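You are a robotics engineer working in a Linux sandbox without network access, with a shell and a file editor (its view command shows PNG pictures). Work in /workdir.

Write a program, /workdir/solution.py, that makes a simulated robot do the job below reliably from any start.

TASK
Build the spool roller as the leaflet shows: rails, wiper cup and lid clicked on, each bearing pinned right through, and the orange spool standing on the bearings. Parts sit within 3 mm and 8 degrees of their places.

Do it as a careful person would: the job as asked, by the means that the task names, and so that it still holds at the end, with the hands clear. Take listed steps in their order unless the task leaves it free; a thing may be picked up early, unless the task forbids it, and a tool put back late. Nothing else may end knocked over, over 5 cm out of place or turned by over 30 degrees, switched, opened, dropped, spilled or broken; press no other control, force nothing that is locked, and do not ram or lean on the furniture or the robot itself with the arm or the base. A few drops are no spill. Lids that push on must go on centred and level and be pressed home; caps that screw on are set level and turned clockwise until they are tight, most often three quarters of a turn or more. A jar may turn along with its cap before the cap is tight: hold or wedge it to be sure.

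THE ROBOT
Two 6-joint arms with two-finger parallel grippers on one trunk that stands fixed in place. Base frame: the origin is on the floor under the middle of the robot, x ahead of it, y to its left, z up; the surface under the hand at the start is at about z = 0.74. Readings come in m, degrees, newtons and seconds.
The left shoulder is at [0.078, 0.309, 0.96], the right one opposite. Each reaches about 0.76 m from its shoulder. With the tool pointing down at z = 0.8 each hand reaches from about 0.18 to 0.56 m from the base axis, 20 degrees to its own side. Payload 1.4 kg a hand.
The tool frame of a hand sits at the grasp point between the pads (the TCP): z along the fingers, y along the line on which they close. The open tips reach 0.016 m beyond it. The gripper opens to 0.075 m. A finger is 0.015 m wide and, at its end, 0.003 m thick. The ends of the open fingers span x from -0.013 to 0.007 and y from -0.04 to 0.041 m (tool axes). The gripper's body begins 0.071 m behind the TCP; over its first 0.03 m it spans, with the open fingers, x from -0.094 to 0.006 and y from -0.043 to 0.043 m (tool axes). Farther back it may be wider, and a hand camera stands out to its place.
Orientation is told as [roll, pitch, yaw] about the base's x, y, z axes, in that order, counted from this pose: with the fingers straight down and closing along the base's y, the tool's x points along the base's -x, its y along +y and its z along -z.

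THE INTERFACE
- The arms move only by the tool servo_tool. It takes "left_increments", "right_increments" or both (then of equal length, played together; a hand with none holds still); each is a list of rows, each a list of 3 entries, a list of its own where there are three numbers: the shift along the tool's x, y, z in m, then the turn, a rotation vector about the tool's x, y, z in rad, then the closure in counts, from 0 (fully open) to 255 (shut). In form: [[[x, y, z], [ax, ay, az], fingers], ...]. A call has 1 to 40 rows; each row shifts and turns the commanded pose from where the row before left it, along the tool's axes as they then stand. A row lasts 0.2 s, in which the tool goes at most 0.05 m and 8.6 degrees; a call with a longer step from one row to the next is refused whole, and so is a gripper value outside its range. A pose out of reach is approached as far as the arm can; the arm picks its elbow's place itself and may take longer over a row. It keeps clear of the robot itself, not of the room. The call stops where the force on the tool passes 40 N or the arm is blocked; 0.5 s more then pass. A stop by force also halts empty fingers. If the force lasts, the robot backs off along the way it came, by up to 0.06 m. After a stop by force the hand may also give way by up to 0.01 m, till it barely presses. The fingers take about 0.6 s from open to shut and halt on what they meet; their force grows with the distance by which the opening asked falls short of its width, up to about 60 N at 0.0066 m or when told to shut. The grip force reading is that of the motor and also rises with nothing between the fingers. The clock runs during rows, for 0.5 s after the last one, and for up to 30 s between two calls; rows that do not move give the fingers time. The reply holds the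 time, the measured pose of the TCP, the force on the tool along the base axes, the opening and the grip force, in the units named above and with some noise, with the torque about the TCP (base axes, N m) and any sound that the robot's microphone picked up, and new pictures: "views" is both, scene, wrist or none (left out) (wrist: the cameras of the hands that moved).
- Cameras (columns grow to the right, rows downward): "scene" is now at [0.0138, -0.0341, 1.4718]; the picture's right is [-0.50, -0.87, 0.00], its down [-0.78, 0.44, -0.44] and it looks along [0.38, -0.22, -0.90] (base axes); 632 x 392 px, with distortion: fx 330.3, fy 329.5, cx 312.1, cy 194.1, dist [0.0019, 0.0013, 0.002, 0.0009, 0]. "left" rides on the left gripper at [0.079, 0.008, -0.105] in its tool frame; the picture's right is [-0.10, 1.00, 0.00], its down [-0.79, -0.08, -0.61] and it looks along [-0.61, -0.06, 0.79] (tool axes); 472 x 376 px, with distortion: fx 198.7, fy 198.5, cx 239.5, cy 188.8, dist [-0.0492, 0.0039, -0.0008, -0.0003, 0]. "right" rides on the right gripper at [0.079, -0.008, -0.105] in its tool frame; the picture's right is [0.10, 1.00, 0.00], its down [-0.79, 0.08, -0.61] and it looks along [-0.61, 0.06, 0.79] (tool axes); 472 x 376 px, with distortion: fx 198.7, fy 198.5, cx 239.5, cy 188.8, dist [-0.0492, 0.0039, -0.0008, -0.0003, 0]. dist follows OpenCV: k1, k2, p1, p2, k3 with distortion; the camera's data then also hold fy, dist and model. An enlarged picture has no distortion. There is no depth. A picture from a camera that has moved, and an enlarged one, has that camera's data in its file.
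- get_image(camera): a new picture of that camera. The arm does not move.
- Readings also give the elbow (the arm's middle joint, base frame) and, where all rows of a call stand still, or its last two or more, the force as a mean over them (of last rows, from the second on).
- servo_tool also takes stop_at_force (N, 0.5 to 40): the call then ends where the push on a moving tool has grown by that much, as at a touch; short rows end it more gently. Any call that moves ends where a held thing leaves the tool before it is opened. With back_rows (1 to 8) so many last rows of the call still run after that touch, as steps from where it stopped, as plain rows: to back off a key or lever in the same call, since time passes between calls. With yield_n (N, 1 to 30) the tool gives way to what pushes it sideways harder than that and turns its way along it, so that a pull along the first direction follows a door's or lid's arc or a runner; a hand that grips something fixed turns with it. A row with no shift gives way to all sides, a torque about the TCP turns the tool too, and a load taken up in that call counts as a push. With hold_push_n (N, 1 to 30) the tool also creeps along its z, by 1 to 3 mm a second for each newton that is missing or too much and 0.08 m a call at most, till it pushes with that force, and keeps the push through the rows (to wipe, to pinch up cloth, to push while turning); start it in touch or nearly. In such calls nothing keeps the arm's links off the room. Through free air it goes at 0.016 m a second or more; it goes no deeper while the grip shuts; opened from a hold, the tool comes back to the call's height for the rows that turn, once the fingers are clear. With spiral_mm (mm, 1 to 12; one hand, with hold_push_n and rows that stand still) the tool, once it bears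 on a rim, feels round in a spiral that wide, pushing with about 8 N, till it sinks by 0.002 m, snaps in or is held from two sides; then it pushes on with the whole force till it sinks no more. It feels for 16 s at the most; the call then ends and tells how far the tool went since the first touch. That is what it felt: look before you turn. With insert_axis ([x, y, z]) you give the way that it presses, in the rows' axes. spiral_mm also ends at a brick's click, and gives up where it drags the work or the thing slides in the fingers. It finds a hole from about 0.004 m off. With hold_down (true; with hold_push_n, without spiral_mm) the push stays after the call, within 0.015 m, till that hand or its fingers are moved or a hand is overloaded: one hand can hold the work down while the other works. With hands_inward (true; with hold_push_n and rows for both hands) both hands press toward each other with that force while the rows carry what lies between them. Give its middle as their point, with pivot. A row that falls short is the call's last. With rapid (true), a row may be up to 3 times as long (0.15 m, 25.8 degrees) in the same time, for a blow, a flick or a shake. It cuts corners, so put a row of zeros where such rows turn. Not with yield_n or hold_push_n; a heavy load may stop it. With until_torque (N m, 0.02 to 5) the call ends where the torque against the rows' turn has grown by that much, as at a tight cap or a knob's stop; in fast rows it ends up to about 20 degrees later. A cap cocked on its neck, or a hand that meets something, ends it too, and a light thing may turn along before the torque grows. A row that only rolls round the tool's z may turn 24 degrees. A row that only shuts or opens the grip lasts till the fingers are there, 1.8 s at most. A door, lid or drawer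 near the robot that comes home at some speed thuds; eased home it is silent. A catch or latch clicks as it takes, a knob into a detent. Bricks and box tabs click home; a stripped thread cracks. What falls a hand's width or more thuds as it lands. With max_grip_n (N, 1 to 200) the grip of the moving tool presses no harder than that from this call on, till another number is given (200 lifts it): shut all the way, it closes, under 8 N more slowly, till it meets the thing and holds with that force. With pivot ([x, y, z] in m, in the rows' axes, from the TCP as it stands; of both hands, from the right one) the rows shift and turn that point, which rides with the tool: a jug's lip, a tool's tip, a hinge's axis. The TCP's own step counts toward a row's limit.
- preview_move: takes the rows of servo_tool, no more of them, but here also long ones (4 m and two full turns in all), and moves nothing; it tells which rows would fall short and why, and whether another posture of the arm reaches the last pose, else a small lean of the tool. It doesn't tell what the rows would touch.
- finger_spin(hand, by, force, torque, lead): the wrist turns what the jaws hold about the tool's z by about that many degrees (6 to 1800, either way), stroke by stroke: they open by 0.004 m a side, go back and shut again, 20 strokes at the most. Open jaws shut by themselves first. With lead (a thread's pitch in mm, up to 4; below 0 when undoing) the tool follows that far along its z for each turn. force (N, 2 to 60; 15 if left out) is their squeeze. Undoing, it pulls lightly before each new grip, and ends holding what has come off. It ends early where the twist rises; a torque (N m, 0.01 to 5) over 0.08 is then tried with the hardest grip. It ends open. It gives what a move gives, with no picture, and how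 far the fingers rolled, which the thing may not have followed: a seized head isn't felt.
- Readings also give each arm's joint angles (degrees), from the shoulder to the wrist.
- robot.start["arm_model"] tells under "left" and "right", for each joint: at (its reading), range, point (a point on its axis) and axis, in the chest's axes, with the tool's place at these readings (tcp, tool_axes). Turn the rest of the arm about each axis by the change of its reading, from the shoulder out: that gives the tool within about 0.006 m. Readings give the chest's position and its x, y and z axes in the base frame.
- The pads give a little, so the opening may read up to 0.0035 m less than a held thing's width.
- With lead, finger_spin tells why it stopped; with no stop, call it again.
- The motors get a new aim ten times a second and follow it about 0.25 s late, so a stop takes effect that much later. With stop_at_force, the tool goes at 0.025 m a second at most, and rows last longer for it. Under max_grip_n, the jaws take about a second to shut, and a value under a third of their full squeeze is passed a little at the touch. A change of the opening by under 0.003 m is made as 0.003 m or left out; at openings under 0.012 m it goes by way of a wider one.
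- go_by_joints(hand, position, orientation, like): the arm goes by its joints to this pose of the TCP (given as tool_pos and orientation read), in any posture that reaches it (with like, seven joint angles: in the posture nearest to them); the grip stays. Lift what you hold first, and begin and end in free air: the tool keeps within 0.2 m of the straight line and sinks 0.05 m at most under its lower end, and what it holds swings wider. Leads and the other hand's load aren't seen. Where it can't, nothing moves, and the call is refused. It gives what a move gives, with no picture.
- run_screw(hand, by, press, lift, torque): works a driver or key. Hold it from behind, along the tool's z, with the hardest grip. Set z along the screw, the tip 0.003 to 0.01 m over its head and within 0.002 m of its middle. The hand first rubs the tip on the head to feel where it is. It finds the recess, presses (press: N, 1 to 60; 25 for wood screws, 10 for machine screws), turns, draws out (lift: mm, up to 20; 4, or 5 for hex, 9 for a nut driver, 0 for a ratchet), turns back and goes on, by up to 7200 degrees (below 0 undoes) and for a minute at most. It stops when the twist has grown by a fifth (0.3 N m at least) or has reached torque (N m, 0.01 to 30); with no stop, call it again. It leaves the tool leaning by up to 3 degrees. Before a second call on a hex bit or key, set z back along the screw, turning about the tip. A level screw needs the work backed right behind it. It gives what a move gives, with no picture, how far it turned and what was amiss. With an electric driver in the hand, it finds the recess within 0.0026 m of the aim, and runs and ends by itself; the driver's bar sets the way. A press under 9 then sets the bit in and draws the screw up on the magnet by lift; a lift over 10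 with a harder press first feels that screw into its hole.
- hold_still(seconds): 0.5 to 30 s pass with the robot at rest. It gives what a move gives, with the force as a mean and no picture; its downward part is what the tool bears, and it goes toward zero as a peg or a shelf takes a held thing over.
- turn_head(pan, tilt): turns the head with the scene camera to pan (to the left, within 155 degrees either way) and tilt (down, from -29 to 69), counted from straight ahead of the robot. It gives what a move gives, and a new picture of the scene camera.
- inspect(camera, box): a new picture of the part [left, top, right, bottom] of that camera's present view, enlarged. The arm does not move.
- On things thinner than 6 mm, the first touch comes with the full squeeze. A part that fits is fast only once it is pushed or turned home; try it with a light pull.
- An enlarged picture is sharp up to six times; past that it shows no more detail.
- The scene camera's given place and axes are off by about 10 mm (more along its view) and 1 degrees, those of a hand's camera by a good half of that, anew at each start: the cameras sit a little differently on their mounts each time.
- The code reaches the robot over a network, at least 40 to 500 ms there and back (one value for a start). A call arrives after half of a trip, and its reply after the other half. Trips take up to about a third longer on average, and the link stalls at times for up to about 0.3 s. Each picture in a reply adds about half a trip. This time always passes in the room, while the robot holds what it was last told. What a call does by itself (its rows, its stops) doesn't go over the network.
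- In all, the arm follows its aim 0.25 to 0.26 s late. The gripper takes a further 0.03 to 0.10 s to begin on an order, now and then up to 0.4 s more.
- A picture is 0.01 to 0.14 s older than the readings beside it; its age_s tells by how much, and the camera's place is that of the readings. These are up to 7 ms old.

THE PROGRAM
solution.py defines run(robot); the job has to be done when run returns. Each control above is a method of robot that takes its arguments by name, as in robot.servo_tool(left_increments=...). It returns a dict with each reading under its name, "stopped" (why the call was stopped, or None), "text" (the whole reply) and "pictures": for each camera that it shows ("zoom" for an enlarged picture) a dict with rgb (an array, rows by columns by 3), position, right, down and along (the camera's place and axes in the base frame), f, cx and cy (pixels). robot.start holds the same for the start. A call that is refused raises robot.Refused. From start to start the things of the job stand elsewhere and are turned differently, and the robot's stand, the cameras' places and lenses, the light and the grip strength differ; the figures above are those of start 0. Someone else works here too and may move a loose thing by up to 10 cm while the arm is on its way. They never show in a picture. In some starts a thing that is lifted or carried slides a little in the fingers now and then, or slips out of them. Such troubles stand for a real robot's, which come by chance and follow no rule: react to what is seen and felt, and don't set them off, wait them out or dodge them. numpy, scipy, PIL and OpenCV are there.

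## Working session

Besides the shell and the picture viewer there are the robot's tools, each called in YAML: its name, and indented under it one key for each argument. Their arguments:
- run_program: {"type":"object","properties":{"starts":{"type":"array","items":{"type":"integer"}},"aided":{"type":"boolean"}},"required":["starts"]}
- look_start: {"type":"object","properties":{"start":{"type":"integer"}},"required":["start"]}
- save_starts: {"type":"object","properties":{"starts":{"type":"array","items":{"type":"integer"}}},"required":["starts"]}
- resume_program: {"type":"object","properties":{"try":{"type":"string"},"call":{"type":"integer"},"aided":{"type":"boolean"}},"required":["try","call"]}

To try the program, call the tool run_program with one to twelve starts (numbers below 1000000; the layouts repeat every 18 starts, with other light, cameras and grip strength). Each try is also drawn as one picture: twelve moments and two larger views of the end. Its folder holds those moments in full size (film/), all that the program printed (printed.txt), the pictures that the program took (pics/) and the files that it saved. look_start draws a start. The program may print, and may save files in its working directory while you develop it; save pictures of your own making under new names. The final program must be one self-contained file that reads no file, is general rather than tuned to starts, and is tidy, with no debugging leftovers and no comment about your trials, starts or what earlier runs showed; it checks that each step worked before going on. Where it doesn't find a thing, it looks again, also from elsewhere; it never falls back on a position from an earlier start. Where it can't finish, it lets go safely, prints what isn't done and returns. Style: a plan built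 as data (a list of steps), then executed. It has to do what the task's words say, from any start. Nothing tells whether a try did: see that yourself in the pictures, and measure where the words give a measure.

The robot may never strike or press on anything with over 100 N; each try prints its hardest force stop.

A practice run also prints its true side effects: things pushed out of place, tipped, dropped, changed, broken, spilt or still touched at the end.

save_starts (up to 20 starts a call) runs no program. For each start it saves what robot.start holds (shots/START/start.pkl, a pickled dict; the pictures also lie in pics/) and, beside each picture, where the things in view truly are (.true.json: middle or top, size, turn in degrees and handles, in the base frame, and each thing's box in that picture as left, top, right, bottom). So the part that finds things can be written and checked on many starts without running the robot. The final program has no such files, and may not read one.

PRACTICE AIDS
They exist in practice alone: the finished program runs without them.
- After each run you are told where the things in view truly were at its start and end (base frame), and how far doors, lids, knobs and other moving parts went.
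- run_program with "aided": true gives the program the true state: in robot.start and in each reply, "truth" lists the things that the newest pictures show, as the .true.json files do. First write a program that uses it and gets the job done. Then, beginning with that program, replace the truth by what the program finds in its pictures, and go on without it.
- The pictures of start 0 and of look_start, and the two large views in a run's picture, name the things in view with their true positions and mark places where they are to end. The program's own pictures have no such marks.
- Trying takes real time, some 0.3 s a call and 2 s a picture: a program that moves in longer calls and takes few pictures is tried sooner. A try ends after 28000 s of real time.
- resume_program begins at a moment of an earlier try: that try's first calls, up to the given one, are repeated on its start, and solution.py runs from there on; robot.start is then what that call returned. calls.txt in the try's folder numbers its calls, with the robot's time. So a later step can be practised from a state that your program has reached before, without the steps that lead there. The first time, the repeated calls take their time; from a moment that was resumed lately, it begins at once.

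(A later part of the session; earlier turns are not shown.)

```bash
cd /workdir && cat src/p4_parts.py src/p5_survey.py
```

```text
# ---------------------------------------------------------------- parts, grips and seats

@dataclass
class Grip:
    hold: np.ndarray        # the part's pose in the tool's frame
    width: float            # mm
    cost: float = 0.0
    for_fitting: bool = True


def grip(anchor, closing, approach, pad, width, **more):
    """The grip that puts a point of the part (mm) between the pads at pad (the tool's x and z, mm)."""
    R = np.c_[np.cross(closing, approach), closing, approach]
    return Grip(shift(pad[0], 0, pad[1]) @ inv(pose(R, np.array(anchor) * MM)), width, **more)


def from_above(lean):
    return spin(-np.radians(lean) * EY) @ -EZ


def all_round(anchor, closing, pad, width, step=15):
    """Grips from every side, for taking a part out of a tight spot or turning it over."""
    return [grip(anchor, closing, spin(np.radians(a) * closing) @ np.cross(closing, EX), pad, width,
                 cost=1.0, for_fitting=False) for a in range(0, 360, step)]


@dataclass
class Rest:
    """A way for a part to lie on the bench."""
    turned: np.ndarray
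    yaws: range
    lift: float = 0         # mm that a holder keeps it off the table
    holder: Shape = None
    steady: bool = True     # whether the part may be set down like this
    lit_above: float = -1   # mm over the table from where it shows its colour


@dataclass(eq=False)
class Kind:
    name: str
    colour: str
    shape: Shape
    symmetries: np.ndarray
    rests: list
    grips: list
    squeeze: float = 200
    weight: float = 0       # newtons, if that is enough to matter
    mirrors: bool = False   # it reflects its surroundings, so that its outline between the fingers can't be trusted
    wobble: float = 0.4     # degrees by which it may lean where it rests
    rights: float = 20      # degrees of lean from which it surely falls back onto its face
    rolls: tuple = (0,)     # degrees by which the fingers may meet it askew, and set it straight as they shut

    def __post_init__(self):
        self.grips = [g for g in self.grips if hand_shape(round(g.width) + 16, True).distance(
            apply(g.hold, self.shape.skin)) > 6 * MM]

    @property
    def centre(self):
        return (self.shape.skin.min(0) + self.shape.skin.max(0)) / 2

    @property
    def size(self):
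        return np.ptp(self.shape.skin, axis=0).max()

    def resting(self, rest, lean=0):
        """The part's pose when it rests over the origin of the table's plane."""
        T = turn(EY, lean) @ rest.turned @ pose(p=-self.centre)
        return moved(T, (rest.lift * MM - apply(T, self.shape.skin)[:, 2].min()) * EZ)


UPRIGHT, ON_EDGE, LYING, UPSIDE_DOWN = np.eye(4), turn(EX, 90), turn(EY, 90), turn(EX, 180)
ANY_WAY, HALF_ROUND, ALL_ROUND = range(1), range(0, 180, 10), range(0, 360, 10)
ROUND = turn(EZ, np.arange(0, 360, 5))
ROUND_BOTH_WAYS = np.concatenate([ROUND, UPSIDE_DOWN @ ROUND])
LEANS = range(0, 50, 5)
CUP_RESTS = [Rest(UPRIGHT, ANY_WAY), Rest(LYING, ALL_ROUND), Rest(UPSIDE_DOWN, ANY_WAY, steady=False)]

BASE = Kind("base", "pale", base_shape(), UPRIGHT[None], [Rest(UPRIGHT, ALL_ROUND)], [])
RAIL = Kind(
    "rail", "blue", rail_shape(), turn(EZ, [0, 180]),
    [Rest(UPRIGHT, HALF_ROUND), Rest(ON_EDGE, ALL_ROUND), Rest(LYING, ALL_ROUND),
     Rest(UPSIDE_DOWN, HALF_ROUND, steady=False)],
    [*(grip((x, 0, 20), EY, from_above(a), (-2, 6), 20.5, cost=abs(x) / 20) for a in LEANS for x in (0, -12)),
     *(g for x in (-40, 0, 40) for g in all_round((x, 0, 18), EY, (-2, 7), 20.5)),
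     *(g for closing in (EZ, -EZ) for g in all_round((25, 0, 17.75), closing, (-1, 10), 35.5))],
    rolls=(0, -7, 7, -14, 14))
BEARING = Kind(
    "bearing", "pale", bearing_shape(), ROUND_BOTH_WAYS,
    [Rest(ON_EDGE, HALF_ROUND, 3, Shape().box((-32, 32), (-14, 14), (0, 12)), lit_above=27),
     Rest(LYING, HALF_ROUND, lit_above=24), Rest(UPRIGHT, ANY_WAY)],
    [grip((0, 0, 0), EZ, EX, (1.5, 14.5), 9),
     *(grip((0, 0, 0), EY, from_above(a), (x, 14), 30, cost=1.0, for_fitting=False)
       for a, x in ((45, 3.5), (55, 3.5), (35, 3.5), (-35, -4.5)))],
    mirrors=True, wobble=2.5, rights=7)
PIN = Kind(
    "pin", "pale", pin_shape(), ROUND,
    [Rest(ON_EDGE, ALL_ROUND, 11, Shape().box((-24, 24), (-17, 14), (0, 4)).box((-8, 8), (-11, -6), (0, 19))),
     Rest(turn(EY, 99), ALL_ROUND), Rest(UPRIGHT, ANY_WAY, steady=False)],
    [*(grip((0, 0, -8.5), EY, from_above(90 + a), (-0.5, 10.5), 16, cost=abs(a - 15) / 20)
       for a in (5, 10, 12, 15, 20)),
     *all_round((0, 0, -5), EY, (0, 11.5), 16), *all_round((0, 0, 9), EY, (0, 11.5), 9.6, 30)],
    rights=40)
CUP = Kind("cup", "green", cup_shape(), ROUND, CUP_RESTS,
           [*(grip((0, 0, 13), EY, from_above(a), (0, 8), 29.5) for a in LEANS),
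            *all_round((0, 0, 13), EY, (0, 8), 29.5)])
PLUG = Kind("plug", "yellow", plug_shape(), ROUND_BOTH_WAYS, [Rest(UPRIGHT, ANY_WAY), Rest(LYING, HALF_ROUND)],
            [*(grip((0, 0, 7), EY, from_above(a), (1, 11), 18.9) for a in LEANS),
             *all_round((0, 0, 0), EY, (0, 12), 18.9)], squeeze=12)
LID = Kind("lid", "green", lid_shape(), ROUND, CUP_RESTS,
           [*(grip((0, 0, 12), EY, from_above(a), (0, 8), 29.5) for a in LEANS),
            *all_round((0, 0, 10), EY, (0, 10), 29.5)])
SPOOL = Kind(
    "spool", "orange", spool_shape(), ROUND_BOTH_WAYS,
    [Rest(ON_EDGE, HALF_ROUND, 6, Shape().box((-53, 53), (-28, 28), (0, 26))), Rest(ON_EDGE, HALF_ROUND, steady=False)],
    [grip((0, 0, 0), EZ, EX, (-3, 50), 44)], weight=2.5)
KINDS = [BASE, RAIL, SPOOL, CUP, LID, PLUG, PIN, BEARING]


@dataclass(eq=False)
class Part:
    kind: Kind
    pose: np.ndarray

    @property
    def body(self):
        return self.kind.shape, self.pose

    @property
    def middle(self):
        return apply(self.pose, self.kind.centre)


@dataclass(eq=False)
class Seat:
    """A step of the plan: where a part belongs, in the base plate's frame, and how it gets there."""
    name: str
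    kind: Kind
    pose: np.ndarray
    way_in: np.ndarray
    travel: float           # mm from the first touch to the seat
    let_go: float = 0       # mm short of the seat where the fingers may leave it
    slack: float = 1.2      # mm more that they may leave it short if it sticks
    clicks: bool = False    # it is pressed until it snaps
    pinched: bool = False   # it is started by hand, and then pinched home between the fingertips
    play: float = 2.5       # mm that a picture may show it off the seat
    lead: float = 0         # mm of the travel that come before the tight fit
    keyed: bool = False     # a square socket underneath has to meet a square peg

    @property
    def symmetries(self):
        return turn(EZ, range(0, 360, 90)) if self.keyed else self.kind.symmetries

    @property
    def side(self):
        return np.sign(self.pose[1, 3])

    def stand_off(self, frame):
        """The way from the seat to where the part waits while the hand looks."""
        return (12 * EZ - frame[:3, :3] @ self.way_in * (self.travel + 8)) * MM


DECK, RAIL_WIDTH, PIN_HEAD = 11.7, 20.5, 12
AXLE = DECK + 27
SIDES = {"left": 1, "right": -1}
CORNERS = [(f"{end} {side}", x, y) for side, y in SIDES.items() for end, x in (("far", 65), ("near", -19))]

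PLAN = [
    *(Seat(f"{side} rail", RAIL, shift(23, 20.5 * y, DECK), -EZ, 9, clicks=True) for side, y in SIDES.items()),
    *(Seat(f"{name} bearing", BEARING, shift(x, 20.5 * y, AXLE - 0.7) @ ON_EDGE, -EZ, 24.2, let_go=15, play=4)
      for name, x, y in CORNERS),
    *(Seat(f"{name} pin", PIN, shift(x, 30.75 * y, AXLE) @ turn(EX, 90 * y), -y * EY, 23,
           let_go=9, pinched=True, play=1.5) for name, x, y in CORNERS),
    Seat("wiper cup", CUP, shift(-71, 0, DECK), -EZ, 9, clicks=True, keyed=True),
    Seat("felt plug", PLUG, shift(-71, 0, DECK + 25), -EZ, 17, let_go=4, slack=5, play=6),
    Seat("wiper lid", LID, shift(-71, 0, DECK + 22), -EZ, 16, clicks=True, lead=10),
    Seat("spool", SPOOL, shift(23, 0, AXLE + 72.6) @ ON_EDGE, -EZ, 15, slack=6, play=2),
]


# ---------------------------------------------------------------- finding the parts

def largest_patch(mask):
    labels, count = ndimage.label(mask)
    return labels == np.bincount(labels[mask], minlength=2).argmax() if count else mask


def mat_bounds(view):
    """The mat's least and greatest x and y."""
    patch = largest_patch(ndimage.binary_opening(view.mat, iterations=int(view.f / 300) + 1))
    if patch.sum() < 500:
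        raise Trouble("the mat is not in view")
    points = view.ground(np.argwhere(patch)[:, ::-1])[:, :2]
    return np.percentile(points, (0.5, 99.5), axis=0)


def bench_view(robot, pan):
    """The head camera's whole picture, and a sharp one of the mat, pieced together from enlarged ones."""
    whole = robot.turn_head(pan=pan, tilt=55)["pictures"]["scene"]
    overview = View(whole)
    xs, ys = (mat_bounds(overview) + [(-0.07, -0.1), (0.01, 0.17)]).T
    corners = overview.pixels(np.array(list(product(xs, ys, (TABLE, TABLE + 0.06)))))
    low, high = corners.min(0).clip(0), np.minimum(corners.max(0), overview.size)
    zoom = min(6, 1250 / overview.f)
    tile = overview.size / zoom
    size, centre = tuple(((high - low) * zoom).astype(int)), (overview.centre - low) * zoom
    rgb = np.zeros(size[::-1] + (3,), np.uint8)
    counts = np.ceil((high - low) / (tile - 8)).astype(int)
    for corner in product(*map(np.linspace, low - 4, high + 4 - tile, counts)):
        corner = np.clip(corner, 0, overview.size - tile)
        piece = robot.inspect(camera="scene", box=[*corner.tolist(), *(corner + tile).tolist()])["pictures"]["zoom"]
        (left, top), (right, bottom) = corner.astype(int), (corner + tile).astype(int)
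        gain = whole["rgb"][top:bottom, left:right].mean((0, 1)) / piece["rgb"].mean((0, 1))
        scale = overview.f * zoom / piece["f"]
        placing = np.c_[scale * np.eye(2), centre - scale * np.array([piece["cx"], piece["cy"]])]
        cv2.warpAffine((piece["rgb"] * gain).clip(0, 255).astype(np.uint8), placing, size, rgb,
                       cv2.INTER_LINEAR, cv2.BORDER_TRANSPARENT)
    return overview, View(dict(whole, rgb=rgb, f=overview.f * zoom, cx=centre[0], cy=centre[1]), overview.cast)


def find_leaflet(view, bounds):
    guess = pose(p=(bounds[1, 0], bounds[:, 1].mean(), TABLE))
    shape = leaflet_shape()
    fits = [fit(view, [(shape, T)], [], T, spread((20, 30, 0.1), (0.1, 0.1, 6)))
            for T in (guess @ shift(y=y) for y in (-120, -40, 40, 120))]
    best = int(np.argmax([f.match for f in fits]))
    log("  leaflet", [round(f.match, 2) for f in fits])  #D
    return shape, fits[best].change @ guess @ shift(y=(-120, -40, 40, 120)[best])


def filled(view, hulls, corner, size):
    """The pixels that convex hulls cover in a window of the view."""
    mask = np.zeros(tuple(size)[::-1], np.uint8)
    for hull in hulls:
        pixels = (view.pixels(hull) - corner).clip(-5000, 5000)
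        cv2.fillConvexPoly(mask, cv2.convexHull(np.round(4 * pixels).astype(np.int32)), 1, shift=2)
    return mask


def silhouette(view, bodies):
    return filled(view, [apply(T, hull) for shape, T in bodies for hull in shape.hulls], (0, 0), view.size)


def stamp(view, mask, kind, T, lit_above):
    """How well a kind's silhouette fits the mask near a pose, and the pose where it fits best."""
    middle = apply(T, kind.centre)
    scale = view.f / np.linalg.norm(middle - view.eye)
    hulls = [points[points[:, 2] > TABLE + lit_above * MM] for points in (apply(T, h) for h in kind.shape.hulls)]
    outline = view.pixels(np.vstack(hulls))
    corner = np.floor(outline.min(0) - 4 * MM * scale).astype(int)
    size = np.ceil(outline.max(0) + 4 * MM * scale).astype(int) - corner
    reach = int(0.4 * kind.size * scale)
    window = cv2.warpAffine(mask, np.c_[np.eye(2), reach - corner], tuple((size + 2 * reach).tolist()))
    scores = cv2.matchTemplate(window, filled(view, hulls, corner, size), cv2.TM_CCOEFF_NORMED)
    _, score, _, where = cv2.minMaxLoc(scores)
    return score, moved(T, view.ground(view.pixels(middle) + where - reach, middle[2] - TABLE) - middle)


def fit_part(view, kind, T, others, frame, doubt):
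    """Fits a part near the pose T; a fit that does not lie on the part's colour is no match."""
    found = fit(view, [(kind.shape, T)], others, frame, doubt)
    T = found.change @ T
    points = apply(T, kind.shape.skin)
    points = points[view.shows(points)]
    for shape, place in [(kind.shape, T), *others]:
        points = points[~shape.hides(apply(inv(place), points), apply(inv(place), view.eye), -0.15 * MM)]
    if not len(points):
        return replace(found, match=0.0)
    pixels, mask = view.pixels(points), view.masks["grey" if kind.colour == "pale" else kind.colour]
    share = sample(mask.astype(np.float32), 0.75 * pixels + 0.25 * pixels.mean(0)).mean()
    log("   colour %.2f" % share)  #D
    return found if share > 0.3 else replace(found, match=0.0)


def drawing(view, bodies):
    """The pixels on the edges of bodies."""
    mask = np.zeros(view.size[::-1], np.uint8)
    mask[tuple(np.round(view.pixels(visible_edges(view, bodies, [], 1)[0])).astype(int).T[::-1])] = 1
    return mask


def edge_strength(view):
    return (np.sqrt(view.tensor(1)[..., ::2].sum(2)) - 0.12).clip(0, 0.3)


def explained(view, body):
    """The share of the picture's edges within a body's silhouette that are the body's own."""
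    inside = cv2.erode(silhouette(view, [body]), np.ones((3, 3))) > 0
    strength = edge_strength(view)[inside]
    return (strength @ cv2.dilate(drawing(view, [body]), np.ones((4, 4)))[inside] + 1) / (strength.sum() + 1)


@dataclass
class Find:
    score: float
    part: Part
    holders: list


def examine(view, masks, kind, pixel, others):
    """The ways in which the patch around a pixel could be a part of the given kind."""
    finds = []
    for rest in kind.rests:
        resting = kind.resting(rest)
        foot = view.ground(pixel, apply(resting, kind.centre)[2]) * (1, 1, 0) + TABLE * EZ
        score, T = max((stamp(view, masks[kind.colour], kind, moved(turn(EZ, yaw) @ resting, foot), rest.lit_above)
                        for yaw in rest.yaws), key=lambda found: found[0])
        holders = [(rest.holder, T @ inv(resting))] if rest.holder else []
        around = silhouette(view, holders) > silhouette(view, [(kind.shape, T)])
        if score > 0.4 and masks["dark"][around].sum() >= 0.25 * around.sum():
            finds.append(Find(score - 0.15 * (not rest.steady), Part(kind, T), holders))
            if holders:
                break
    finds = [find for find in finds if find.score > max(f.score for f in finds) - 0.2]
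    for find in finds:
        found = fit(view, [find.part.body], others + find.holders, pose(p=find.part.middle),
                    spread((2.5, 2.5, 0.2), (0.2, 0.2, 6)), seeds=2)
        find.part.pose = found.change @ find.part.pose
        log("    ", kind.name, find.part.middle / MM, "stamp %.2f match %.2f expl %.2f" % (find.score, found.match, explained(view, find.part.body) if found.count >= 20 else 0))  #D
        find.holders = [(shape, found.change @ T) for shape, T in find.holders]
        find.score = (find.score + 2 * found.match + explained(view, find.part.body)) / 4 if found.count >= 20 else 0
    return finds


def find_parts(view, wanted, known, bounds, ruled_out):
    """Finds as many as it can of the wanted kinds within the bounds, apart from the known bodies and
    from the points that are ruled out."""
    wanted, known, masks, finds = list(wanted), list(known), dict(view.masks), []
    scale = view.f / (view.eye[2] - TABLE) / 1.3
    brush = cv2.getStructuringElement(cv2.MORPH_ELLIPSE, (2 * round(1.3 * MM * scale) + 1,) * 2)
    for group in ([BASE], [RAIL], [SPOOL], [CUP, LID], [PLUG], [PIN, BEARING]):
        colour = group[0].colour
        while any(kind in wanted for kind in group):
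            free = masks[colour] > cv2.dilate(silhouette(view, known), brush)
            masks[colour] = cv2.morphologyEx(free.astype(np.uint8), cv2.MORPH_OPEN, brush)
            _, _, sizes, pixels = cv2.connectedComponentsWithStats(masks[colour])
            readings = []
            for area, pixel in zip(sizes[1:, 4], pixels[1:]):
                point = view.ground(pixel, 10 * MM)
                breadth = np.sqrt(area) * np.linalg.norm(point - view.eye) / view.f
                if ((bounds[0] < point[:2]) & (point[:2] < bounds[1])).all():
                    options = [find for kind in group if kind in wanted and 0.2 < breadth / kind.size < 1.6
                               for find in examine(view, masks, kind, pixel, known)]
                    readings += sorted(options, key=lambda find: -find.score)[:1]
            before = len(finds)
            for find in sorted(readings, key=lambda find: -find.score):
                taken = ruled_out + [other.part.middle for other in finds]
                apart = all(np.linalg.norm(find.part.middle - point) > 14 * MM for point in taken)
                if find.score > 0.55 and find.part.kind in wanted and apart:
                    wanted.remove(find.part.kind)
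                    known.append(find.part.body)
                    finds.append(find)
            if len(finds) == before:
                break
    return finds




def strange_pixels(view, kind, known):
    """The pixels on and beside a kind's colour that no known body accounts for."""
    brush = cv2.getStructuringElement(cv2.MORPH_ELLIPSE, (2 * round(MM * view.f / (view.eye[2] - TABLE)) + 1,) * 2)
    unlike = [other.shape for other in KINDS if other.colour != kind.colour or other is BASE]
    plain = cv2.dilate(silhouette(view, [body for body in known if body[0] not in unlike]), brush, iterations=3)
    own = view.masks[kind.colour]
    if kind.colour == "pale":
        plain |= cv2.dilate(drawing(view, known), brush, iterations=2)
        own = own | view.masks["red"]
    return cv2.dilate(cv2.morphologyEx(own.astype(np.uint8), cv2.MORPH_OPEN, brush), brush, iterations=2) > plain


def strange_spots(view, kind, known, bounds):
    """A few points, likeliest first, where the view shows edges that could be those of a stray part."""
    points = view.ground(np.dstack(np.indices(view.size[::-1])[::-1]), 20 * MM)
    within = ((bounds[0] < points[..., :2]) & (points[..., :2] < bounds[1])).all(2)
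    density = blur(strange_pixels(view, kind, known) * edge_strength(view) * within,
                   0.25 * kind.size * view.f / (view.eye[2] - TABLE))
    peaks = (density == ndimage.maximum_filter(density, 15)) & (density > 0.2 * density.max())
    return points[peaks][np.argsort(-density[peaks])[:3]]


def sunk(view, kind, T, known):
    """The pose moved along the line of sight, to where the part comes down on the table or on known bodies."""
    middle = apply(T, kind.centre)
    ways = [view.ground(view.pixels(middle), height * MM) - middle for height in range(100, 0, -1)]
    skin = apply(T, kind.shape.skin)
    return moved(T, next((way for way in ways if clearance(skin + way, known) < -MM), ways[-1]))


def stray_poses(view, kind, middle, known):
    """The likeliest poses of a part that lies anyhow near a point, on or against the known bodies."""
    step, scale = kind.size / 20, view.f / np.linalg.norm(middle - view.eye)
    offsets = step * np.array(list(product(range(-9, 10), repeat=2))) @ view.T[:3, :2].T
    sigma, strange, blind = max(1, round(0.6 * step * scale)), strange_pixels(view, kind, known), copy(view)
    blind.tensors = {sigma: view.tensor(sigma) * strange[..., None]}
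    around = np.linalg.norm(np.dstack(np.indices(view.size[::-1])[::-1]) - view.pixels(middle), axis=2)
    strength = edge_strength(view) * strange * (around < 0.75 * kind.size * scale)
    DBG['strange'] = strength  #D
    guesses = []
    for yaw, tilt in [(0, 0), (0, 180), *product(range(0, 360, 18), range(18, 180, 18))]:
        T = moved(turn(EZ, yaw) @ turn(EX, tilt) @ pose(p=-kind.centre), middle)
        points, tangents = visible_edges(view, [(kind.shape, T)], [], 2 * sigma)
        support = edge_support(blind, points + offsets[:, None], tangents, sigma) * len(points) ** 0.5
        guesses.append((support.max(), moved(T, offsets[support.argmax()])))
    finds = []
    for _, T in sorted(guesses, key=lambda guess: -guess[0])[:16]:
        T = sunk(view, kind, T, known)
        found = fit_part(view, kind, T, known, pose(view.T[:3, :3], apply(T, kind.centre)),
                         spread((step / MM, step / MM, 0.01), 9))
        T = sunk(view, kind, found.change @ T, known)
        covered = cv2.dilate(drawing(view, [(kind.shape, T)]), np.ones((5, 5)))
        score = found.match * (strength * covered).sum() / (strength.sum() + 1)
        log("     stray", kind.name, apply(T, kind.centre) / MM, T[:3, 2], "%.2f %.2f score %.2f" % (_, found.match, score))  #D
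        finds.append(Find(score, Part(kind, T), []))
    return sorted(finds, key=lambda find: -find.score)
```

```bash
cd /workdir && sed -n 1,310p src/p7_job.py
```

```text
# ---------------------------------------------------------------- the job

WIDE, CLOSE = 1.3, 2.4      # enlargements of the hand cameras' pictures
SEEN = 0.42                 # the least share of the edges that have to be found of the work or of a held part
RECOGNISED = 0.58           # the same for a single part that may well not be there
ATTEMPTS = 8


class Bench:
    """What is known of the things on the bench."""

    def __init__(self):
        self.origin = self.bounds = self.base = None
        self.fixtures, self.holders, self.loose = [], [], []
        self.built = {}         # for each filled seat, its part's pose in the base plate's frame
        self.pending = None     # the filled seat whose part is not yet known to be home
        self.mirages = []       # points where a hand came for a part and did not find it

    def seated(self, seat):
        return seat.kind.shape, self.base @ self.built[seat]

    def assembly(self, but=None):
        if self.base is None:
            return []
        return [(BASE.shape, self.base), *(self.seated(seat) for seat in self.built if seat is not but)]

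    def bodies(self, but=None, holders=True):
        loose = [part.body for part in self.loose if part is not but]
        return self.assembly(but) + loose + self.fixtures + self.holders * holders

    def where(self, seat):
        return apply(self.base, seat.pose[:3, 3])

    def way_in(self, seat):
        return self.base[:3, :3] @ seat.way_in

    def offset(self, seat):
        """The mm by which a part is off its seat, in the base plate's frame."""
        return (self.built[seat] - seat.pose)[:3, 3] / MM

    def stands_out(self, seat):
        return max(0.0, -self.offset(seat) @ seat.way_in)

    def set_offset(self, seat, offset):
        self.built[seat] = pose(self.built[seat][:3, :3], seat.pose[:3, 3] + offset * MM)

    def take_off(self, seat):
        self.pending = None
        return Part(seat.kind, self.base @ self.built.pop(seat))

    def refit_base(self, view, others, point, millimetres, degrees):
        """Follows the base plate, which is free to slide on the mat."""
        others = others + ([self.seated(self.pending)] if self.pending else [])
        found = fit(view, self.assembly(self.pending), others, pose(p=point),
                    spread((millimetres, millimetres, 0.01), (0.01, 0.01, degrees)))
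        if found.match > SEEN:
            self.base = found.change @ self.base
        return found.match > SEEN

    def find_base(self, view):
        """Looks for the base plate where it was last seen, and then all round there."""
        last = self.base
        for x, y in sorted(product(range(-105, 106, 35), repeat=2), key=lambda xy: np.hypot(*xy)):
            self.base = shift(x, y) @ last
            if self.refit_base(view, [], self.base[:3, 3], 14, 8):
                return True
        self.base = last
        return False

    def search(self, view, wanted, hiding, patience):
        """Takes in the wanted parts that the view shows, and strikes them off the list. It passes over
        the points where a part has been sought in vain more often than it has patience for."""
        bounds = self.bounds + [(-0.025, -0.1), (0.03, 0.15)]
        ruled_out = [p for p in self.mirages if sum(np.linalg.norm(p - q) < 14 * MM for q in self.mirages) > patience]
        for find in find_parts(view, wanted, self.bodies(holders=False) + hiding, bounds, ruled_out):
            log("  found", find.part.kind.name, find.part.middle / MM, "%.2f" % find.score, "z", find.part.pose[:3, 2])  #D
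            wanted.remove(find.part.kind)
            self.holders += [holder for holder in find.holders
                             if not any(is_near(holder[1], T, 10, 360) for _, T in self.holders)]
            if find.part.kind is BASE:
                self.base = find.part.pose
            else:
                self.loose.append(find.part)


class Job:
    def __init__(self, robot):
        self.robot, self.bench = robot, Bench()
        self.arms = [Arm(robot, side) for side in SIDES]
        self.carry = None               # the carry whose part is in a hand
        self.fitter = self.arms[0]      # the arm that was last at the work

    # ---- getting about

    def other(self, arm):
        return self.arms[arm is self.arms[0]]

    def load(self, arm):
        """What an arm holds, in its tool's frame; a soft part is as narrow as the fingers leave it."""
        carry = self.carry
        if carry is None or carry.arm is not arm:
            return []
        squashed = np.diag([1, np.clip((arm.gap + 1.4) / carry.grip.width, 0.5, 1), 1, 1])
        return [(carry.part.kind.shape, squashed @ carry.grip.hold)]

    def in_the_way(self, arm):
        """What rides in front of a hand's camera."""
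        return [arm.hand(), *((shape, arm.pose @ hold) for shape, hold in self.load(arm))]

    def check_grip(self):
        if self.carry and self.carry.arm.gap < 0.45 * self.carry.grip.width:
            lost, self.carry = self.carry, None
            lost.arm.burden = 0
            raise Trouble(f"the {lost.part.kind.name} has left the fingers")

    def travel(self, arm, T):
        for _ in range(2):
            arm.get_in_step()
            bodies = self.bench.bodies() + [self.other(arm).hand(True)]
            done = arm.follow(way_through_air(arm, T, self.load(arm), bodies))
            self.check_grip()
            if done:
                return
        if not is_near(arm.pose, T, 20, 8):
            raise Trouble("the arm was stopped on its way")

    def park(self, arm):
        T = pose(p=(0.26, 0.45 * SIDES[arm.side], TABLE + 0.22)) @ FINGERS_DOWN
        if not is_near(arm.pose, T, 30, 10):
            self.travel(arm, T)

    def close_in(self, arm, choose, stand_off, measure):
        """Stands off from a chosen pose and measures there, until the choice stays the same."""
        last = None
        for _ in range(4):
            T = choose()[1]
            if T is None:
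                raise Trouble("the hand has no room")
            if last is not None and is_near(last, T, 7, 11):
                return T
            self.travel(arm, stand_off(T))
            measure()
            last = T
        raise Trouble("the pictures do not agree")

    def reach_in(self, arm, T, point, tolerance):
        """Brings the open fingers round a part, and draws them back if they meet something."""
        halts = [T @ shift(z=-back) for back in (30, 16) if not is_near(arm.pose, T, back - 5, 360)]
        if not (all(arm.settle(halt, point, 1.8, 2) for halt in halts) and arm.settle(T, point, tolerance, 4)):
            arm.move(T @ shift(z=-BACK_OFF))
            raise Trouble("the fingers have met something")

    # ---- looking

    def look(self, arm, point, zoom=WIDE):
        view = arm.look(point, zoom)
        arm.take_bearings(view, self.bench.origin, self.bench.bodies())
        return view

    def head_view(self, pan):
        bench = self.bench
        overview, view = bench_view(self.robot, pan)
        first = not bench.fixtures
        T = locate_on_mat(view, np.zeros(2) if first else bench.origin, 0.04 if first else 0.015)
        if T is None:
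            return None
        if first:
            bench.origin = (view.eye - T[:3, 3])[:2]
            T = moved(T, np.r_[bench.origin, 0])
        overview.T = view.T = T
        keep_head(view)  #D
        if first:
            bench.bounds = mat_bounds(view)
            bench.fixtures.append(find_leaflet(overview, bench.bounds))
        return view

    def survey(self):
        """Finds the base plate and the parts that are still to be fitted: with the head's camera, and
        then with the hands' cameras if something is missing. Gives the kinds that stay missing."""
        bench, based = self.bench, False
        for arm in self.arms:
            self.park(arm)
        wanted = [BASE] * (bench.base is None) + [seat.kind for seat in PLAN if seat not in bench.built]
        if self.carry:
            wanted.remove(self.carry.part.kind)
        bench.loose = []
        for pan in (0, 20, -20):
            view = self.head_view(pan)
            if view is not None and (based or bench.base is None or bench.find_base(view)):
                bench.search(view, wanted, [], 0)
                based = bench.base is not None
            if based and not wanted:
                break
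        if not based:
            raise Trouble("the base plate is not to be seen")
        for arm in self.arms:
            if not arm.sightings:
                self.calibrate(arm)
        for arm in self.arms:
            for x, y in ((-120, 40), (40, 40), (-90, 170), (60, 170)):
                if wanted:
                    target = apply(bench.base, np.array((x, y * SIDES[arm.side], 0)) * MM)
                    self.travel(arm, vantage(arm, target, 150 + 50 * (SPOOL in wanted), (15, 0, 0), bench.bodies()))
                    bench.search(self.look(arm, target, 1.2), wanted, self.in_the_way(arm), 1)
            self.park(arm)
        return wanted

    def calibrate(self, arm):
        """Learns where the hand's camera sits and how the arm's readings err."""
        arm.set_fingers(WIDE_OPEN)
        mounted = False
        for height, turned in ((160, (10, 0, 10)), (120, (8, -10, -35)), (110, (25, 10, 45))):
            self.travel(arm, vantage(arm, self.bench.base[:3, 3], height, turned, self.bench.bodies()))
            mounted = mounted or arm.find_fingers()
            if mounted:
                view = self.look(arm, apply(arm.pose, 0.11 * EZ))
                fit(view, self.bench.assembly(), [arm.hand()], self.bench.base, spread((3, 3, 0.01), (0.01, 0.01, 1)))  #D
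        self.park(arm)
        if not arm.sightings:
            raise Trouble(f"the {arm.side} hand's camera cannot read the mat")

    def look_at_work(self, arm, point, zoom=WIDE):
        view = self.look(arm, point, zoom)
        if self.load(arm):
            self.check_load(view)
        if not self.bench.refit_base(view, self.in_the_way(arm), point, 3, 2):
            raise Trouble("the work is not where it was")
        return view

    def measure_load(self, view, sunk=6):
        """Measures how far the held part has slid and swung between the pads; tells whether that worked."""
        carry, arm, kind = self.carry, self.carry.arm, self.carry.part.kind
        if kind.mirrors:
            return True
        down = unit(-arm.pose[2, :3] * (1, 0, 1))
        pads = shift(z=8) @ pose(np.c_[np.cross(EY, down), EY, down])
        frame = arm.pose @ pads
        hand, (_, held) = self.in_the_way(arm)
        turns = (0.4, 3, 1.5 if kind is PIN else 0.4)
        firm, slid = (fit_part(view, kind, held, [hand], frame, spread(slides, turns))
                      for slides in ((1.5, 0.3, 1.5), (6, 0.3, sunk)))
        found = slid if slid.match > firm.match + 0.08 else firm
        if found.match > SEEN:
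            slide = untwist(inv(frame) @ found.change @ frame) * (1, 0, 1, 0, 1, kind is PIN)
            carry.grip = replace(carry.grip, hold=pads @ twist(slide) @ inv(pads) @ carry.grip.hold)
        return found.match > SEEN

    def check_load(self, view):
        if not self.measure_load(view):
            raise Trouble(f"the {self.carry.part.kind.name} sits badly in the fingers")

    def find_socket(self):
        """Shows the underside of the held part to the other hand, and notes how its socket is turned."""
        carry, holder, viewer = self.carry, self.carry.arm, self.other(self.carry.arm)
        spot = np.array((max(self.bench.bounds[0, 0] + 0.08, 0.34), 0, TABLE))
        shown, looking = meeting(holder, viewer, carry.grip.hold, spot, self.bench.bodies())
        viewer.set_fingers(WIDE_OPEN)
        self.travel(holder, shown)
        self.travel(viewer, looking)
        held = holder.pose @ carry.grip.hold
        view = viewer.look(held[:3, 3], 4.5)
        self.park(viewer)
        hand, part = self.in_the_way(holder)
        seen = fit(view, [part], [hand], held, spread((5, 5, 7), (1, 1, 0.01))).change @ held
        socket, poses = socket_shape(), seen @ turn(EZ, range(0, 90, 2))
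        tangents = socket.tangents @ np.swapaxes(poses[:, :3, :3], 1, 2)
        support = edge_support(view, apply(poses, socket.points), tangents, 3)
        seen = poses[support.argmax()]
        found = fit(view, [(socket, seen)], [], seen, spread((0.4, 0.4, 0.01), (0.01, 0.01, 4)))
        if found.match < SEEN:
            raise Trouble("the socket is not to be seen")
        R = (inv(held) @ found.change @ seen)[:2, :2]
        key = np.degrees(np.arctan2(R[1, 0] - R[0, 1], R[0, 0] + R[1, 1]))
        log("  key %.1f" % key, "support %.2f" % support.max())  #D
        carry.grip = replace(carry.grip, hold=carry.grip.hold @ turn(EZ, (key + 45) % 90 - 45))

    def measure_seat(self, arm, seat):
        """The mm by which a picture shows a part off its seat, or None if it does not show it there."""
        bench = self.bench
        middle = apply(bench.seated(seat)[1], seat.kind.centre)
        distance = np.linalg.norm((arm.pose @ arm.mount)[:3, 3] - middle)
        view = self.look_at_work(arm, middle, max(WIDE, distance / (0.135 if seat.kind.size > 0.1 else 0.1)))
        T = bench.seated(seat)[1]
        found = fit_part(view, seat.kind, T, bench.assembly(seat) + [arm.hand()], pose(bench.base[:3, :3], middle),
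                         spread((1.5, 4.5 if seat.pinched else 1.5, 1.5), 2))
        offset = (inv(bench.base) @ found.change @ T - seat.pose)[:3, 3] / MM
        log("  seated?", seat.name, "match %.2f" % found.match, offset)  #D
        deeper = max(0, offset @ seat.way_in)
        return offset - seat.way_in * deeper if found.match > RECOGNISED and deeper < max(2, seat.play) else None

    def check_seat(self, arm, seat):
        """Measures a part on its seat from where the hand is, and from elsewhere if it seems amiss."""
        bench, offsets = self.bench, []
        near = np.linalg.norm(arm.pose[:3, 3] - bench.where(seat)) < 0.12
        for turned in [None] * int(near) + [(15, 0, 0), (20, 0, 50), (20, 0, -40)]:
            if turned:
                self.travel(arm, vantage(arm, bench.where(seat), 110, turned, bench.bodies()))
            offset = self.measure_seat(arm, seat)
            if offset is not None:
                offsets.append(offset)
                if seat.pinched or np.linalg.norm(offset) < seat.play:
                    break
        if not offsets:
            bench.take_off(seat)
            raise Trouble(f"the {seat.kind.name} is not on its seat")
        bench.set_offset(seat, min(offsets, key=np.linalg.norm))

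    def look_afresh(self, seat):
        """Surveys the bench; a part that is nowhere to be seen there may have fallen onto its seat."""
        bench = self.bench
```

```bash
cd /workdir && sed -n 310,600p src/p7_job.py
```

```text
        bench = self.bench
        if seat.kind in self.survey() and not self.carry and seat not in bench.built:
            bench.built[seat], bench.pending = seat.pose, seat
            bench.set_offset(seat, -seat.way_in * seat.let_go * seat.pinched)
            with suppress(Trouble):
                self.check_seat(self.fitter, seat)

    # ---- taking and leaving

    def plan(self, seat):
        """The next carry towards a seat: straight there if that is easy, or else by way of a stop."""
        bench, arms = self.bench, self.arms
        parts, best = [part for part in bench.loose if part.kind is seat.kind], None
        for stops, leans, too_dear in ((0, [0], 0), (6, [0], 7), (3, [0, seat.kind.rights, -seat.kind.rights], 20)):
            for part in parts if best is None or best.cost > too_dear else []:
                bodies = bench.bodies(part)
                spots = free_spots(arms, part, bench.bounds, bodies)[:stops]
                best = cheapest_carry([best, plan_carry(arms, part, seat, bench.base, bodies, spots, leans)])
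        if best is None:
            raise Trouble(f"no {seat.kind.name} " + ("can be reached" if parts else "is to be seen"))
        log("  plan", best.arm.side, "cost %.1f" % best.cost, best.part.middle / MM, "stop", None if best.stop is None else best.stop[:3, 3] / MM)  #D
        return best

    def pick(self, carry):
        arm, part, g, kind = carry.arm, carry.part, carry.grip, carry.part.kind
        others = self.bench.bodies(part)

        def measure():
            view = self.look(arm, part.middle, WIDE if kind.size > 0.1 else 1.8)
            near = [body for body in others if np.linalg.norm(body[1][:3, 3] - part.middle) < 0.13]
            found = fit_part(view, kind, part.pose, near + [arm.hand()], pose(p=part.middle),
                             spread((3, 3, 0.4), (kind.wobble, kind.wobble, 4)))
            log("  pick look", kind.name, "match %.2f" % found.match, (apply(found.change, part.middle) - part.middle) / MM)  #D
            if found.match < RECOGNISED:
                self.bench.mirages.append(part.middle)
                raise Trouble(f"the {kind.name} is not where it was")
            part.pose = found.change @ part.pose

        self.park(self.other(arm))
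        arm.set_fingers(g.width + 2 * SLACK)
        T = self.close_in(arm, lambda: best_pick(arm, kind, part.pose, g, others, kind.rolls),
                          lambda T: T @ shift(z=-LOOK_BACK), measure)
        self.reach_in(arm, T, T[:3, 3], 1.0)
        hold = moved(g.hold, apply(inv(arm.pose), T[:3, 3]) * (1, 0, 1))
        arm.set_fingers(0, kind.squeeze)
        log("  gripped gap %.1f" % arm.gap, "tilt %.0f" % angle(T[:3, 2], -EZ))  #D
        if not -3 - 5 * (kind.squeeze < 30) < arm.gap - g.width < 1.5:
            self.let_go(arm, max(g.width, arm.gap), part)
            raise Trouble(f"the fingers did not get the {kind.name}")
        self.bench.loose.remove(part)
        self.carry, carry.grip, arm.burden = carry, replace(g, hold=hold), kind.weight
        self.lift()

    def lift(self):
        """Lifts the part that was just taken, and puts it back if it has slid far in the fingers."""
        carry, arm, hold = self.carry, self.carry.arm, self.carry.grip.hold
        arm.move(moved(arm.pose, LIFT * MM * EZ))
        self.check_grip()
        self.measure_load(arm.look(apply(arm.pose @ hold, carry.part.kind.centre), WIDE), LIFT / 2)
        log("  lifted", carry.part.kind.name, (carry.grip.hold - hold)[:3, 3] / MM)  #D
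        if not is_near(carry.grip.hold, hold, 10, 360):
            self.lower_and_let_go()
            raise Trouble(f"the {carry.part.kind.name} has slid in the fingers")

    def let_go(self, arm, width, thing):
        """Opens the fingers round a loose part or a seat's part, and draws the hand back."""
        self.carry, arm.burden = None, 0
        arm.set_fingers(widest_opening(arm.pose, width, self.bench.bodies(thing)), arm.squeeze)
        arm.is_free()
        arm.move(arm.pose @ shift(z=-BACK_OFF), 0.5)

    def lower_and_let_go(self):
        """Lowers the held part straight down until it rests on something, and leaves it there."""
        carry, arm = self.carry, self.carry.arm
        height = apply(arm.pose @ carry.grip.hold, carry.part.kind.shape.skin)[:, 2].min() - TABLE
        for T in moved(arm.pose, -np.outer(np.arange(0, height + 4 * MM, 4 * MM), EZ)):
            if not arm.move(T):
                break
        self.let_go(arm, carry.grip.width, None)

    def set_down(self):
        """Leaves the held part at its carry's stop, or else at the handiest free spot or where it came from."""
        carry, arm, part, kind = self.carry, self.carry.arm, self.carry.part, self.carry.part.kind
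        bodies, stop = self.bench.bodies(), carry.stop
        if stop is None or best_pick(arm, kind, stop, carry.grip, bodies)[1] is None:
            stop = min([part.pose, *stopping_places(kind, free_spots([arm], part, self.bench.bounds, bodies))],
                       key=lambda place: best_pick(arm, kind, place, carry.grip, bodies)[0] + 5 * (place is part.pose))
        middle = apply(stop, kind.centre)
        self.park(self.other(arm))
        T = self.close_in(arm, lambda: best_pick(arm, kind, stop, carry.grip, bodies),
                          lambda T: moved(T, LIFT * MM * EZ), lambda: self.measure_load(self.look(arm, middle)))
        arm.settle(moved(T, 5 * MM * EZ), middle, 2, 2)
        arm.press(T, -(1.2 + kind.weight) * EZ, middle, 3)
        self.check_grip()
        part.pose = moved(T @ carry.grip.hold, arm.miss(T, middle) * (MM, MM, 0))
        log("  set down", kind.name, arm.miss(T, middle))  #D
        self.bench.loose.append(part)
        self.let_go(arm, carry.grip.width, part)
        if carry.topples:
            self.survey()

    # ---- fitting

    def line_up(self, seat):
        """Brings the held part to the mouth of its seat; gives the tool's pose for the part being home."""
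        bench, carry, arm = self.bench, self.carry, self.carry.arm
        T = self.close_in(arm, lambda: best_fitting(arm, seat, bench.base, carry.grip, bench.bodies()),
                          lambda T: moved(T, seat.stand_off(bench.base)),
                          lambda: self.look_at_work(arm, bench.where(seat)))
        place, point = T @ carry.grip.hold, bench.where(seat)
        arm.settle(moved(T, -bench.way_in(seat) * (seat.travel + 4) * MM), point, 1.5, 2)
        self.check_grip()
        view = arm.look(point, 1.5 if seat.kind.size > 0.1 else CLOSE)
        self.check_load(view)
        found = fit(view, bench.assembly(), self.in_the_way(arm), pose(p=point), spread((1, 1, 0.8), (0.2, 0.2, 0.3)))
        if found.match < SEEN:
            raise Trouble("the work is not where it was")
        arm.correct(view, found.change)
        return place @ inv(carry.grip.hold)

    def insert(self, seat, T):
        """Feeds the held part in, and presses it until it snaps if it has to; tells whether it got there."""
        arm, point, way = self.carry.arm, self.bench.where(seat), self.bench.way_in(seat)
        goal, clicks = 3 if seat.clicks else seat.let_go + 1.2, arm.clicks + 1
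        done = arm.feed(T, point, way, seat.travel - seat.lead, goal, seat.slack, 4 * seat.keyed)
        self.check_grip()
        if done and seat.clicks:
            done = arm.click(T, point, way, clicks) or -arm.miss(T, point) @ way < seat.play
        elif done:
            arm.press(arm.pose, 0.6 * way - arm.burden * EZ, point, 2)
        log("  insert", seat.name, done, "left %.1f" % (-arm.miss(T, point) @ way), "clicks", arm.clicks)  #D
        if not done:
            arm.move(moved(T, -way * (seat.travel + 8) * MM), 0.5)
        return done

    def fit_on(self, seat):
        carry, bench = self.carry, self.bench
        arm = self.fitter = carry.arm
        self.park(self.other(arm))
        if seat.keyed:
            self.find_socket()
        for _ in range(3):
            T = self.line_up(seat)
            if self.insert(seat, T):
                break
        else:
            raise Trouble(f"the {seat.kind.name} does not go in")
        bench.built[seat], bench.pending = inv(bench.base) @ T @ carry.grip.hold, seat
        if seat.pinched:
            bench.set_offset(seat, seat.way_in * (arm.miss(T, bench.where(seat)) @ bench.way_in(seat)))
        self.let_go(arm, carry.grip.width, seat)

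    def pinch(self, seat, attempt):
        """Drives a started pin home between the fingertips, so that nothing pushes the rail over. The hand
        follows the outer finger, and the squeeze is eased before the pin's head meets the rail."""
        bench, home, squeeze = self.bench, RAIL_WIDTH + PIN_HEAD, min(6 + 6 * attempt, 18)

        def choose(arm):
            return best_pinch(arm, seat, bench.base, bench.stands_out(seat), 1.2 * attempt, bench.bodies(seat))

        def measure():
            offset = self.measure_seat(arm, seat)
            if offset is not None:
                bench.set_offset(seat, offset)

        arm = self.fitter = min(self.arms, key=lambda arm: choose(arm)[0] + (arm is not self.fitter))
        log("  pinch with", arm.side, [round(choose(a)[0], 1) for a in self.arms])  #D
        self.park(self.other(arm))
        arm.set_fingers(home + bench.stands_out(seat) + 10, squeeze)
        T = self.close_in(arm, lambda: choose(arm), lambda T: T @ shift(z=-18), measure)
        out = bench.stands_out(seat)
        if arm.gap < home + out + 7:
            arm.set_fingers(home + out + 10, squeeze)
        self.reach_in(arm, T, bench.where(seat), (2, 2, 0.9))
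        lefts = np.linspace(out, 0, int(out / 4) + 2)
        for left, step in zip(lefts, np.diff(lefts, prepend=out)):
            following = -0.6 * step * bench.way_in(seat) - 0.5 * arm.miss(T, bench.where(seat)) * EZ
            arm.set_fingers(home + left - 1, squeeze if left > 2.5 else squeeze / 2, following * MM)
            log("   pinch gap %.1f" % arm.gap, arm.miss(T, bench.where(seat)))  #D
        arm.set_fingers(0, squeeze / 2)
        log("  pinched", seat.name, "gap %.1f" % arm.gap, "clicks", arm.clicks)  #D
        bench.set_offset(seat, -seat.way_in * max(arm.gap - home, 0))
        self.let_go(arm, max(arm.gap, home), seat)

    def press_again(self, seat):
        """Takes hold of a part where it sits on the work, if a hand can, and presses it until it snaps."""
        bench, point, others = self.bench, self.bench.where(seat), self.bench.bodies(seat)
        options = [(*best_fitting(arm, seat, bench.base, g, others), arm, g)
                   for arm in self.arms for g in seat.kind.grips if g.for_fitting]
        _, T, arm, g = min(options, key=lambda option: option[0])
        log("  press again", seat.name, T is not None)  #D
        if T is None:
            return
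        self.park(self.other(arm))
        arm.set_fingers(widest_opening(T, g.width, others))
        T = self.close_in(arm, lambda: best_fitting(arm, seat, bench.base, g, bench.bodies(seat)),
                          lambda T: T @ shift(z=-BACK_OFF), lambda: self.look_at_work(arm, point))
        self.reach_in(arm, T, point, 1.0)
        arm.set_fingers(0, seat.kind.squeeze)
        arm.click(T, point, bench.way_in(seat), arm.clicks + 1)
        self.let_go(arm, g.width, seat)

    def secure(self, seat):
        """Drives the part that was left on a seat further until a picture shows it home, and presses on
        again what was not heard to snap in, or was heard to pop off. Tells whether the seat is done."""
        bench = self.bench
        for attempt in range(4):
            if seat.pinched:
                self.pinch(seat, attempt)
            elif attempt:
                self.press_again(seat)
            self.check_seat(self.fitter, seat)
            if np.linalg.norm(bench.offset(seat)) < seat.play:
                break
            if not (seat.pinched or seat.clicks):
                bench.loose.append(bench.take_off(seat))
                return False
        else:
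            raise Trouble(f"the {seat.kind.name} does not go home")
        bench.set_offset(seat, 0 * EZ)
        clicked = [other for other in bench.built if other.clicks]
        for other in sorted(clicked, key=lambda other: np.linalg.norm(bench.where(other) - bench.where(seat)))[:2]:
            if sum(arm.clicks for arm in self.arms) < seat.clicks:
                self.press_again(other)
        if sum(arm.clicks for arm in self.arms) < seat.clicks:
            print(f"{seat.name}: a part there may not be clicked on")
            log("TROUBLE unclicked", seat.name)  #D
        bench.pending = None
        return True

    # ---- the steps

    def advance(self, seat):
        """Takes the next action towards filling a seat; tells whether it is filled."""
        if seat in self.bench.built:
            return self.secure(seat)
        if self.carry is None:
            self.pick(self.plan(seat))
        elif self.carry.stop is not None or self.carry.mishaps > 1:
            self.set_down()
        else:
            self.fit_on(seat)
        return False

    def do(self, seat):
        """Carries out one step of the plan, looking about afresh after each mishap."""
        for arm in self.arms:
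            arm.clicks = 0
        for attempt in range(ATTEMPTS):
            checkpoint(self, seat.name)  #D
            try:
                if attempt or self.bench.base is None:
                    self.look_afresh(seat)
                if any(self.advance(seat) for _ in range(10)):
                    return True
            except (Trouble, self.robot.Refused) as trouble:
                print(f"{seat.name}: {trouble}")
                log("TROUBLE", seat.name, trouble)  #D
                if self.carry:
                    self.carry.mishaps += 1
        return False

    def finish(self):
        """Leaves nothing in the fingers, and the hands clear of the bench."""
        for way_out in (self.set_down, self.set_down, self.lower_and_let_go):
            with suppress(Trouble, self.robot.Refused):
                if self.carry:
                    way_out()
        for arm in self.arms:
            with suppress(Trouble, self.robot.Refused):
                self.park(arm)


def run(robot):
    robot = Counted(robot)  #D
    job = Job(robot)
    steps = list(PLAN)
    while steps and job.do(steps[0]):
        steps.pop(0)
    job.finish()
    print("Not done: " + ", ".join(seat.name for seat in steps) if steps else "The spool roller is built.")
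    log("END", len(steps), "left; t", DBG["t"], "calls", DBG["calls"], "cpu %.0f" % time.process_time(), "strains", np.percentile(DBG["strains"], (50, 90, 99, 100)))  #D
```

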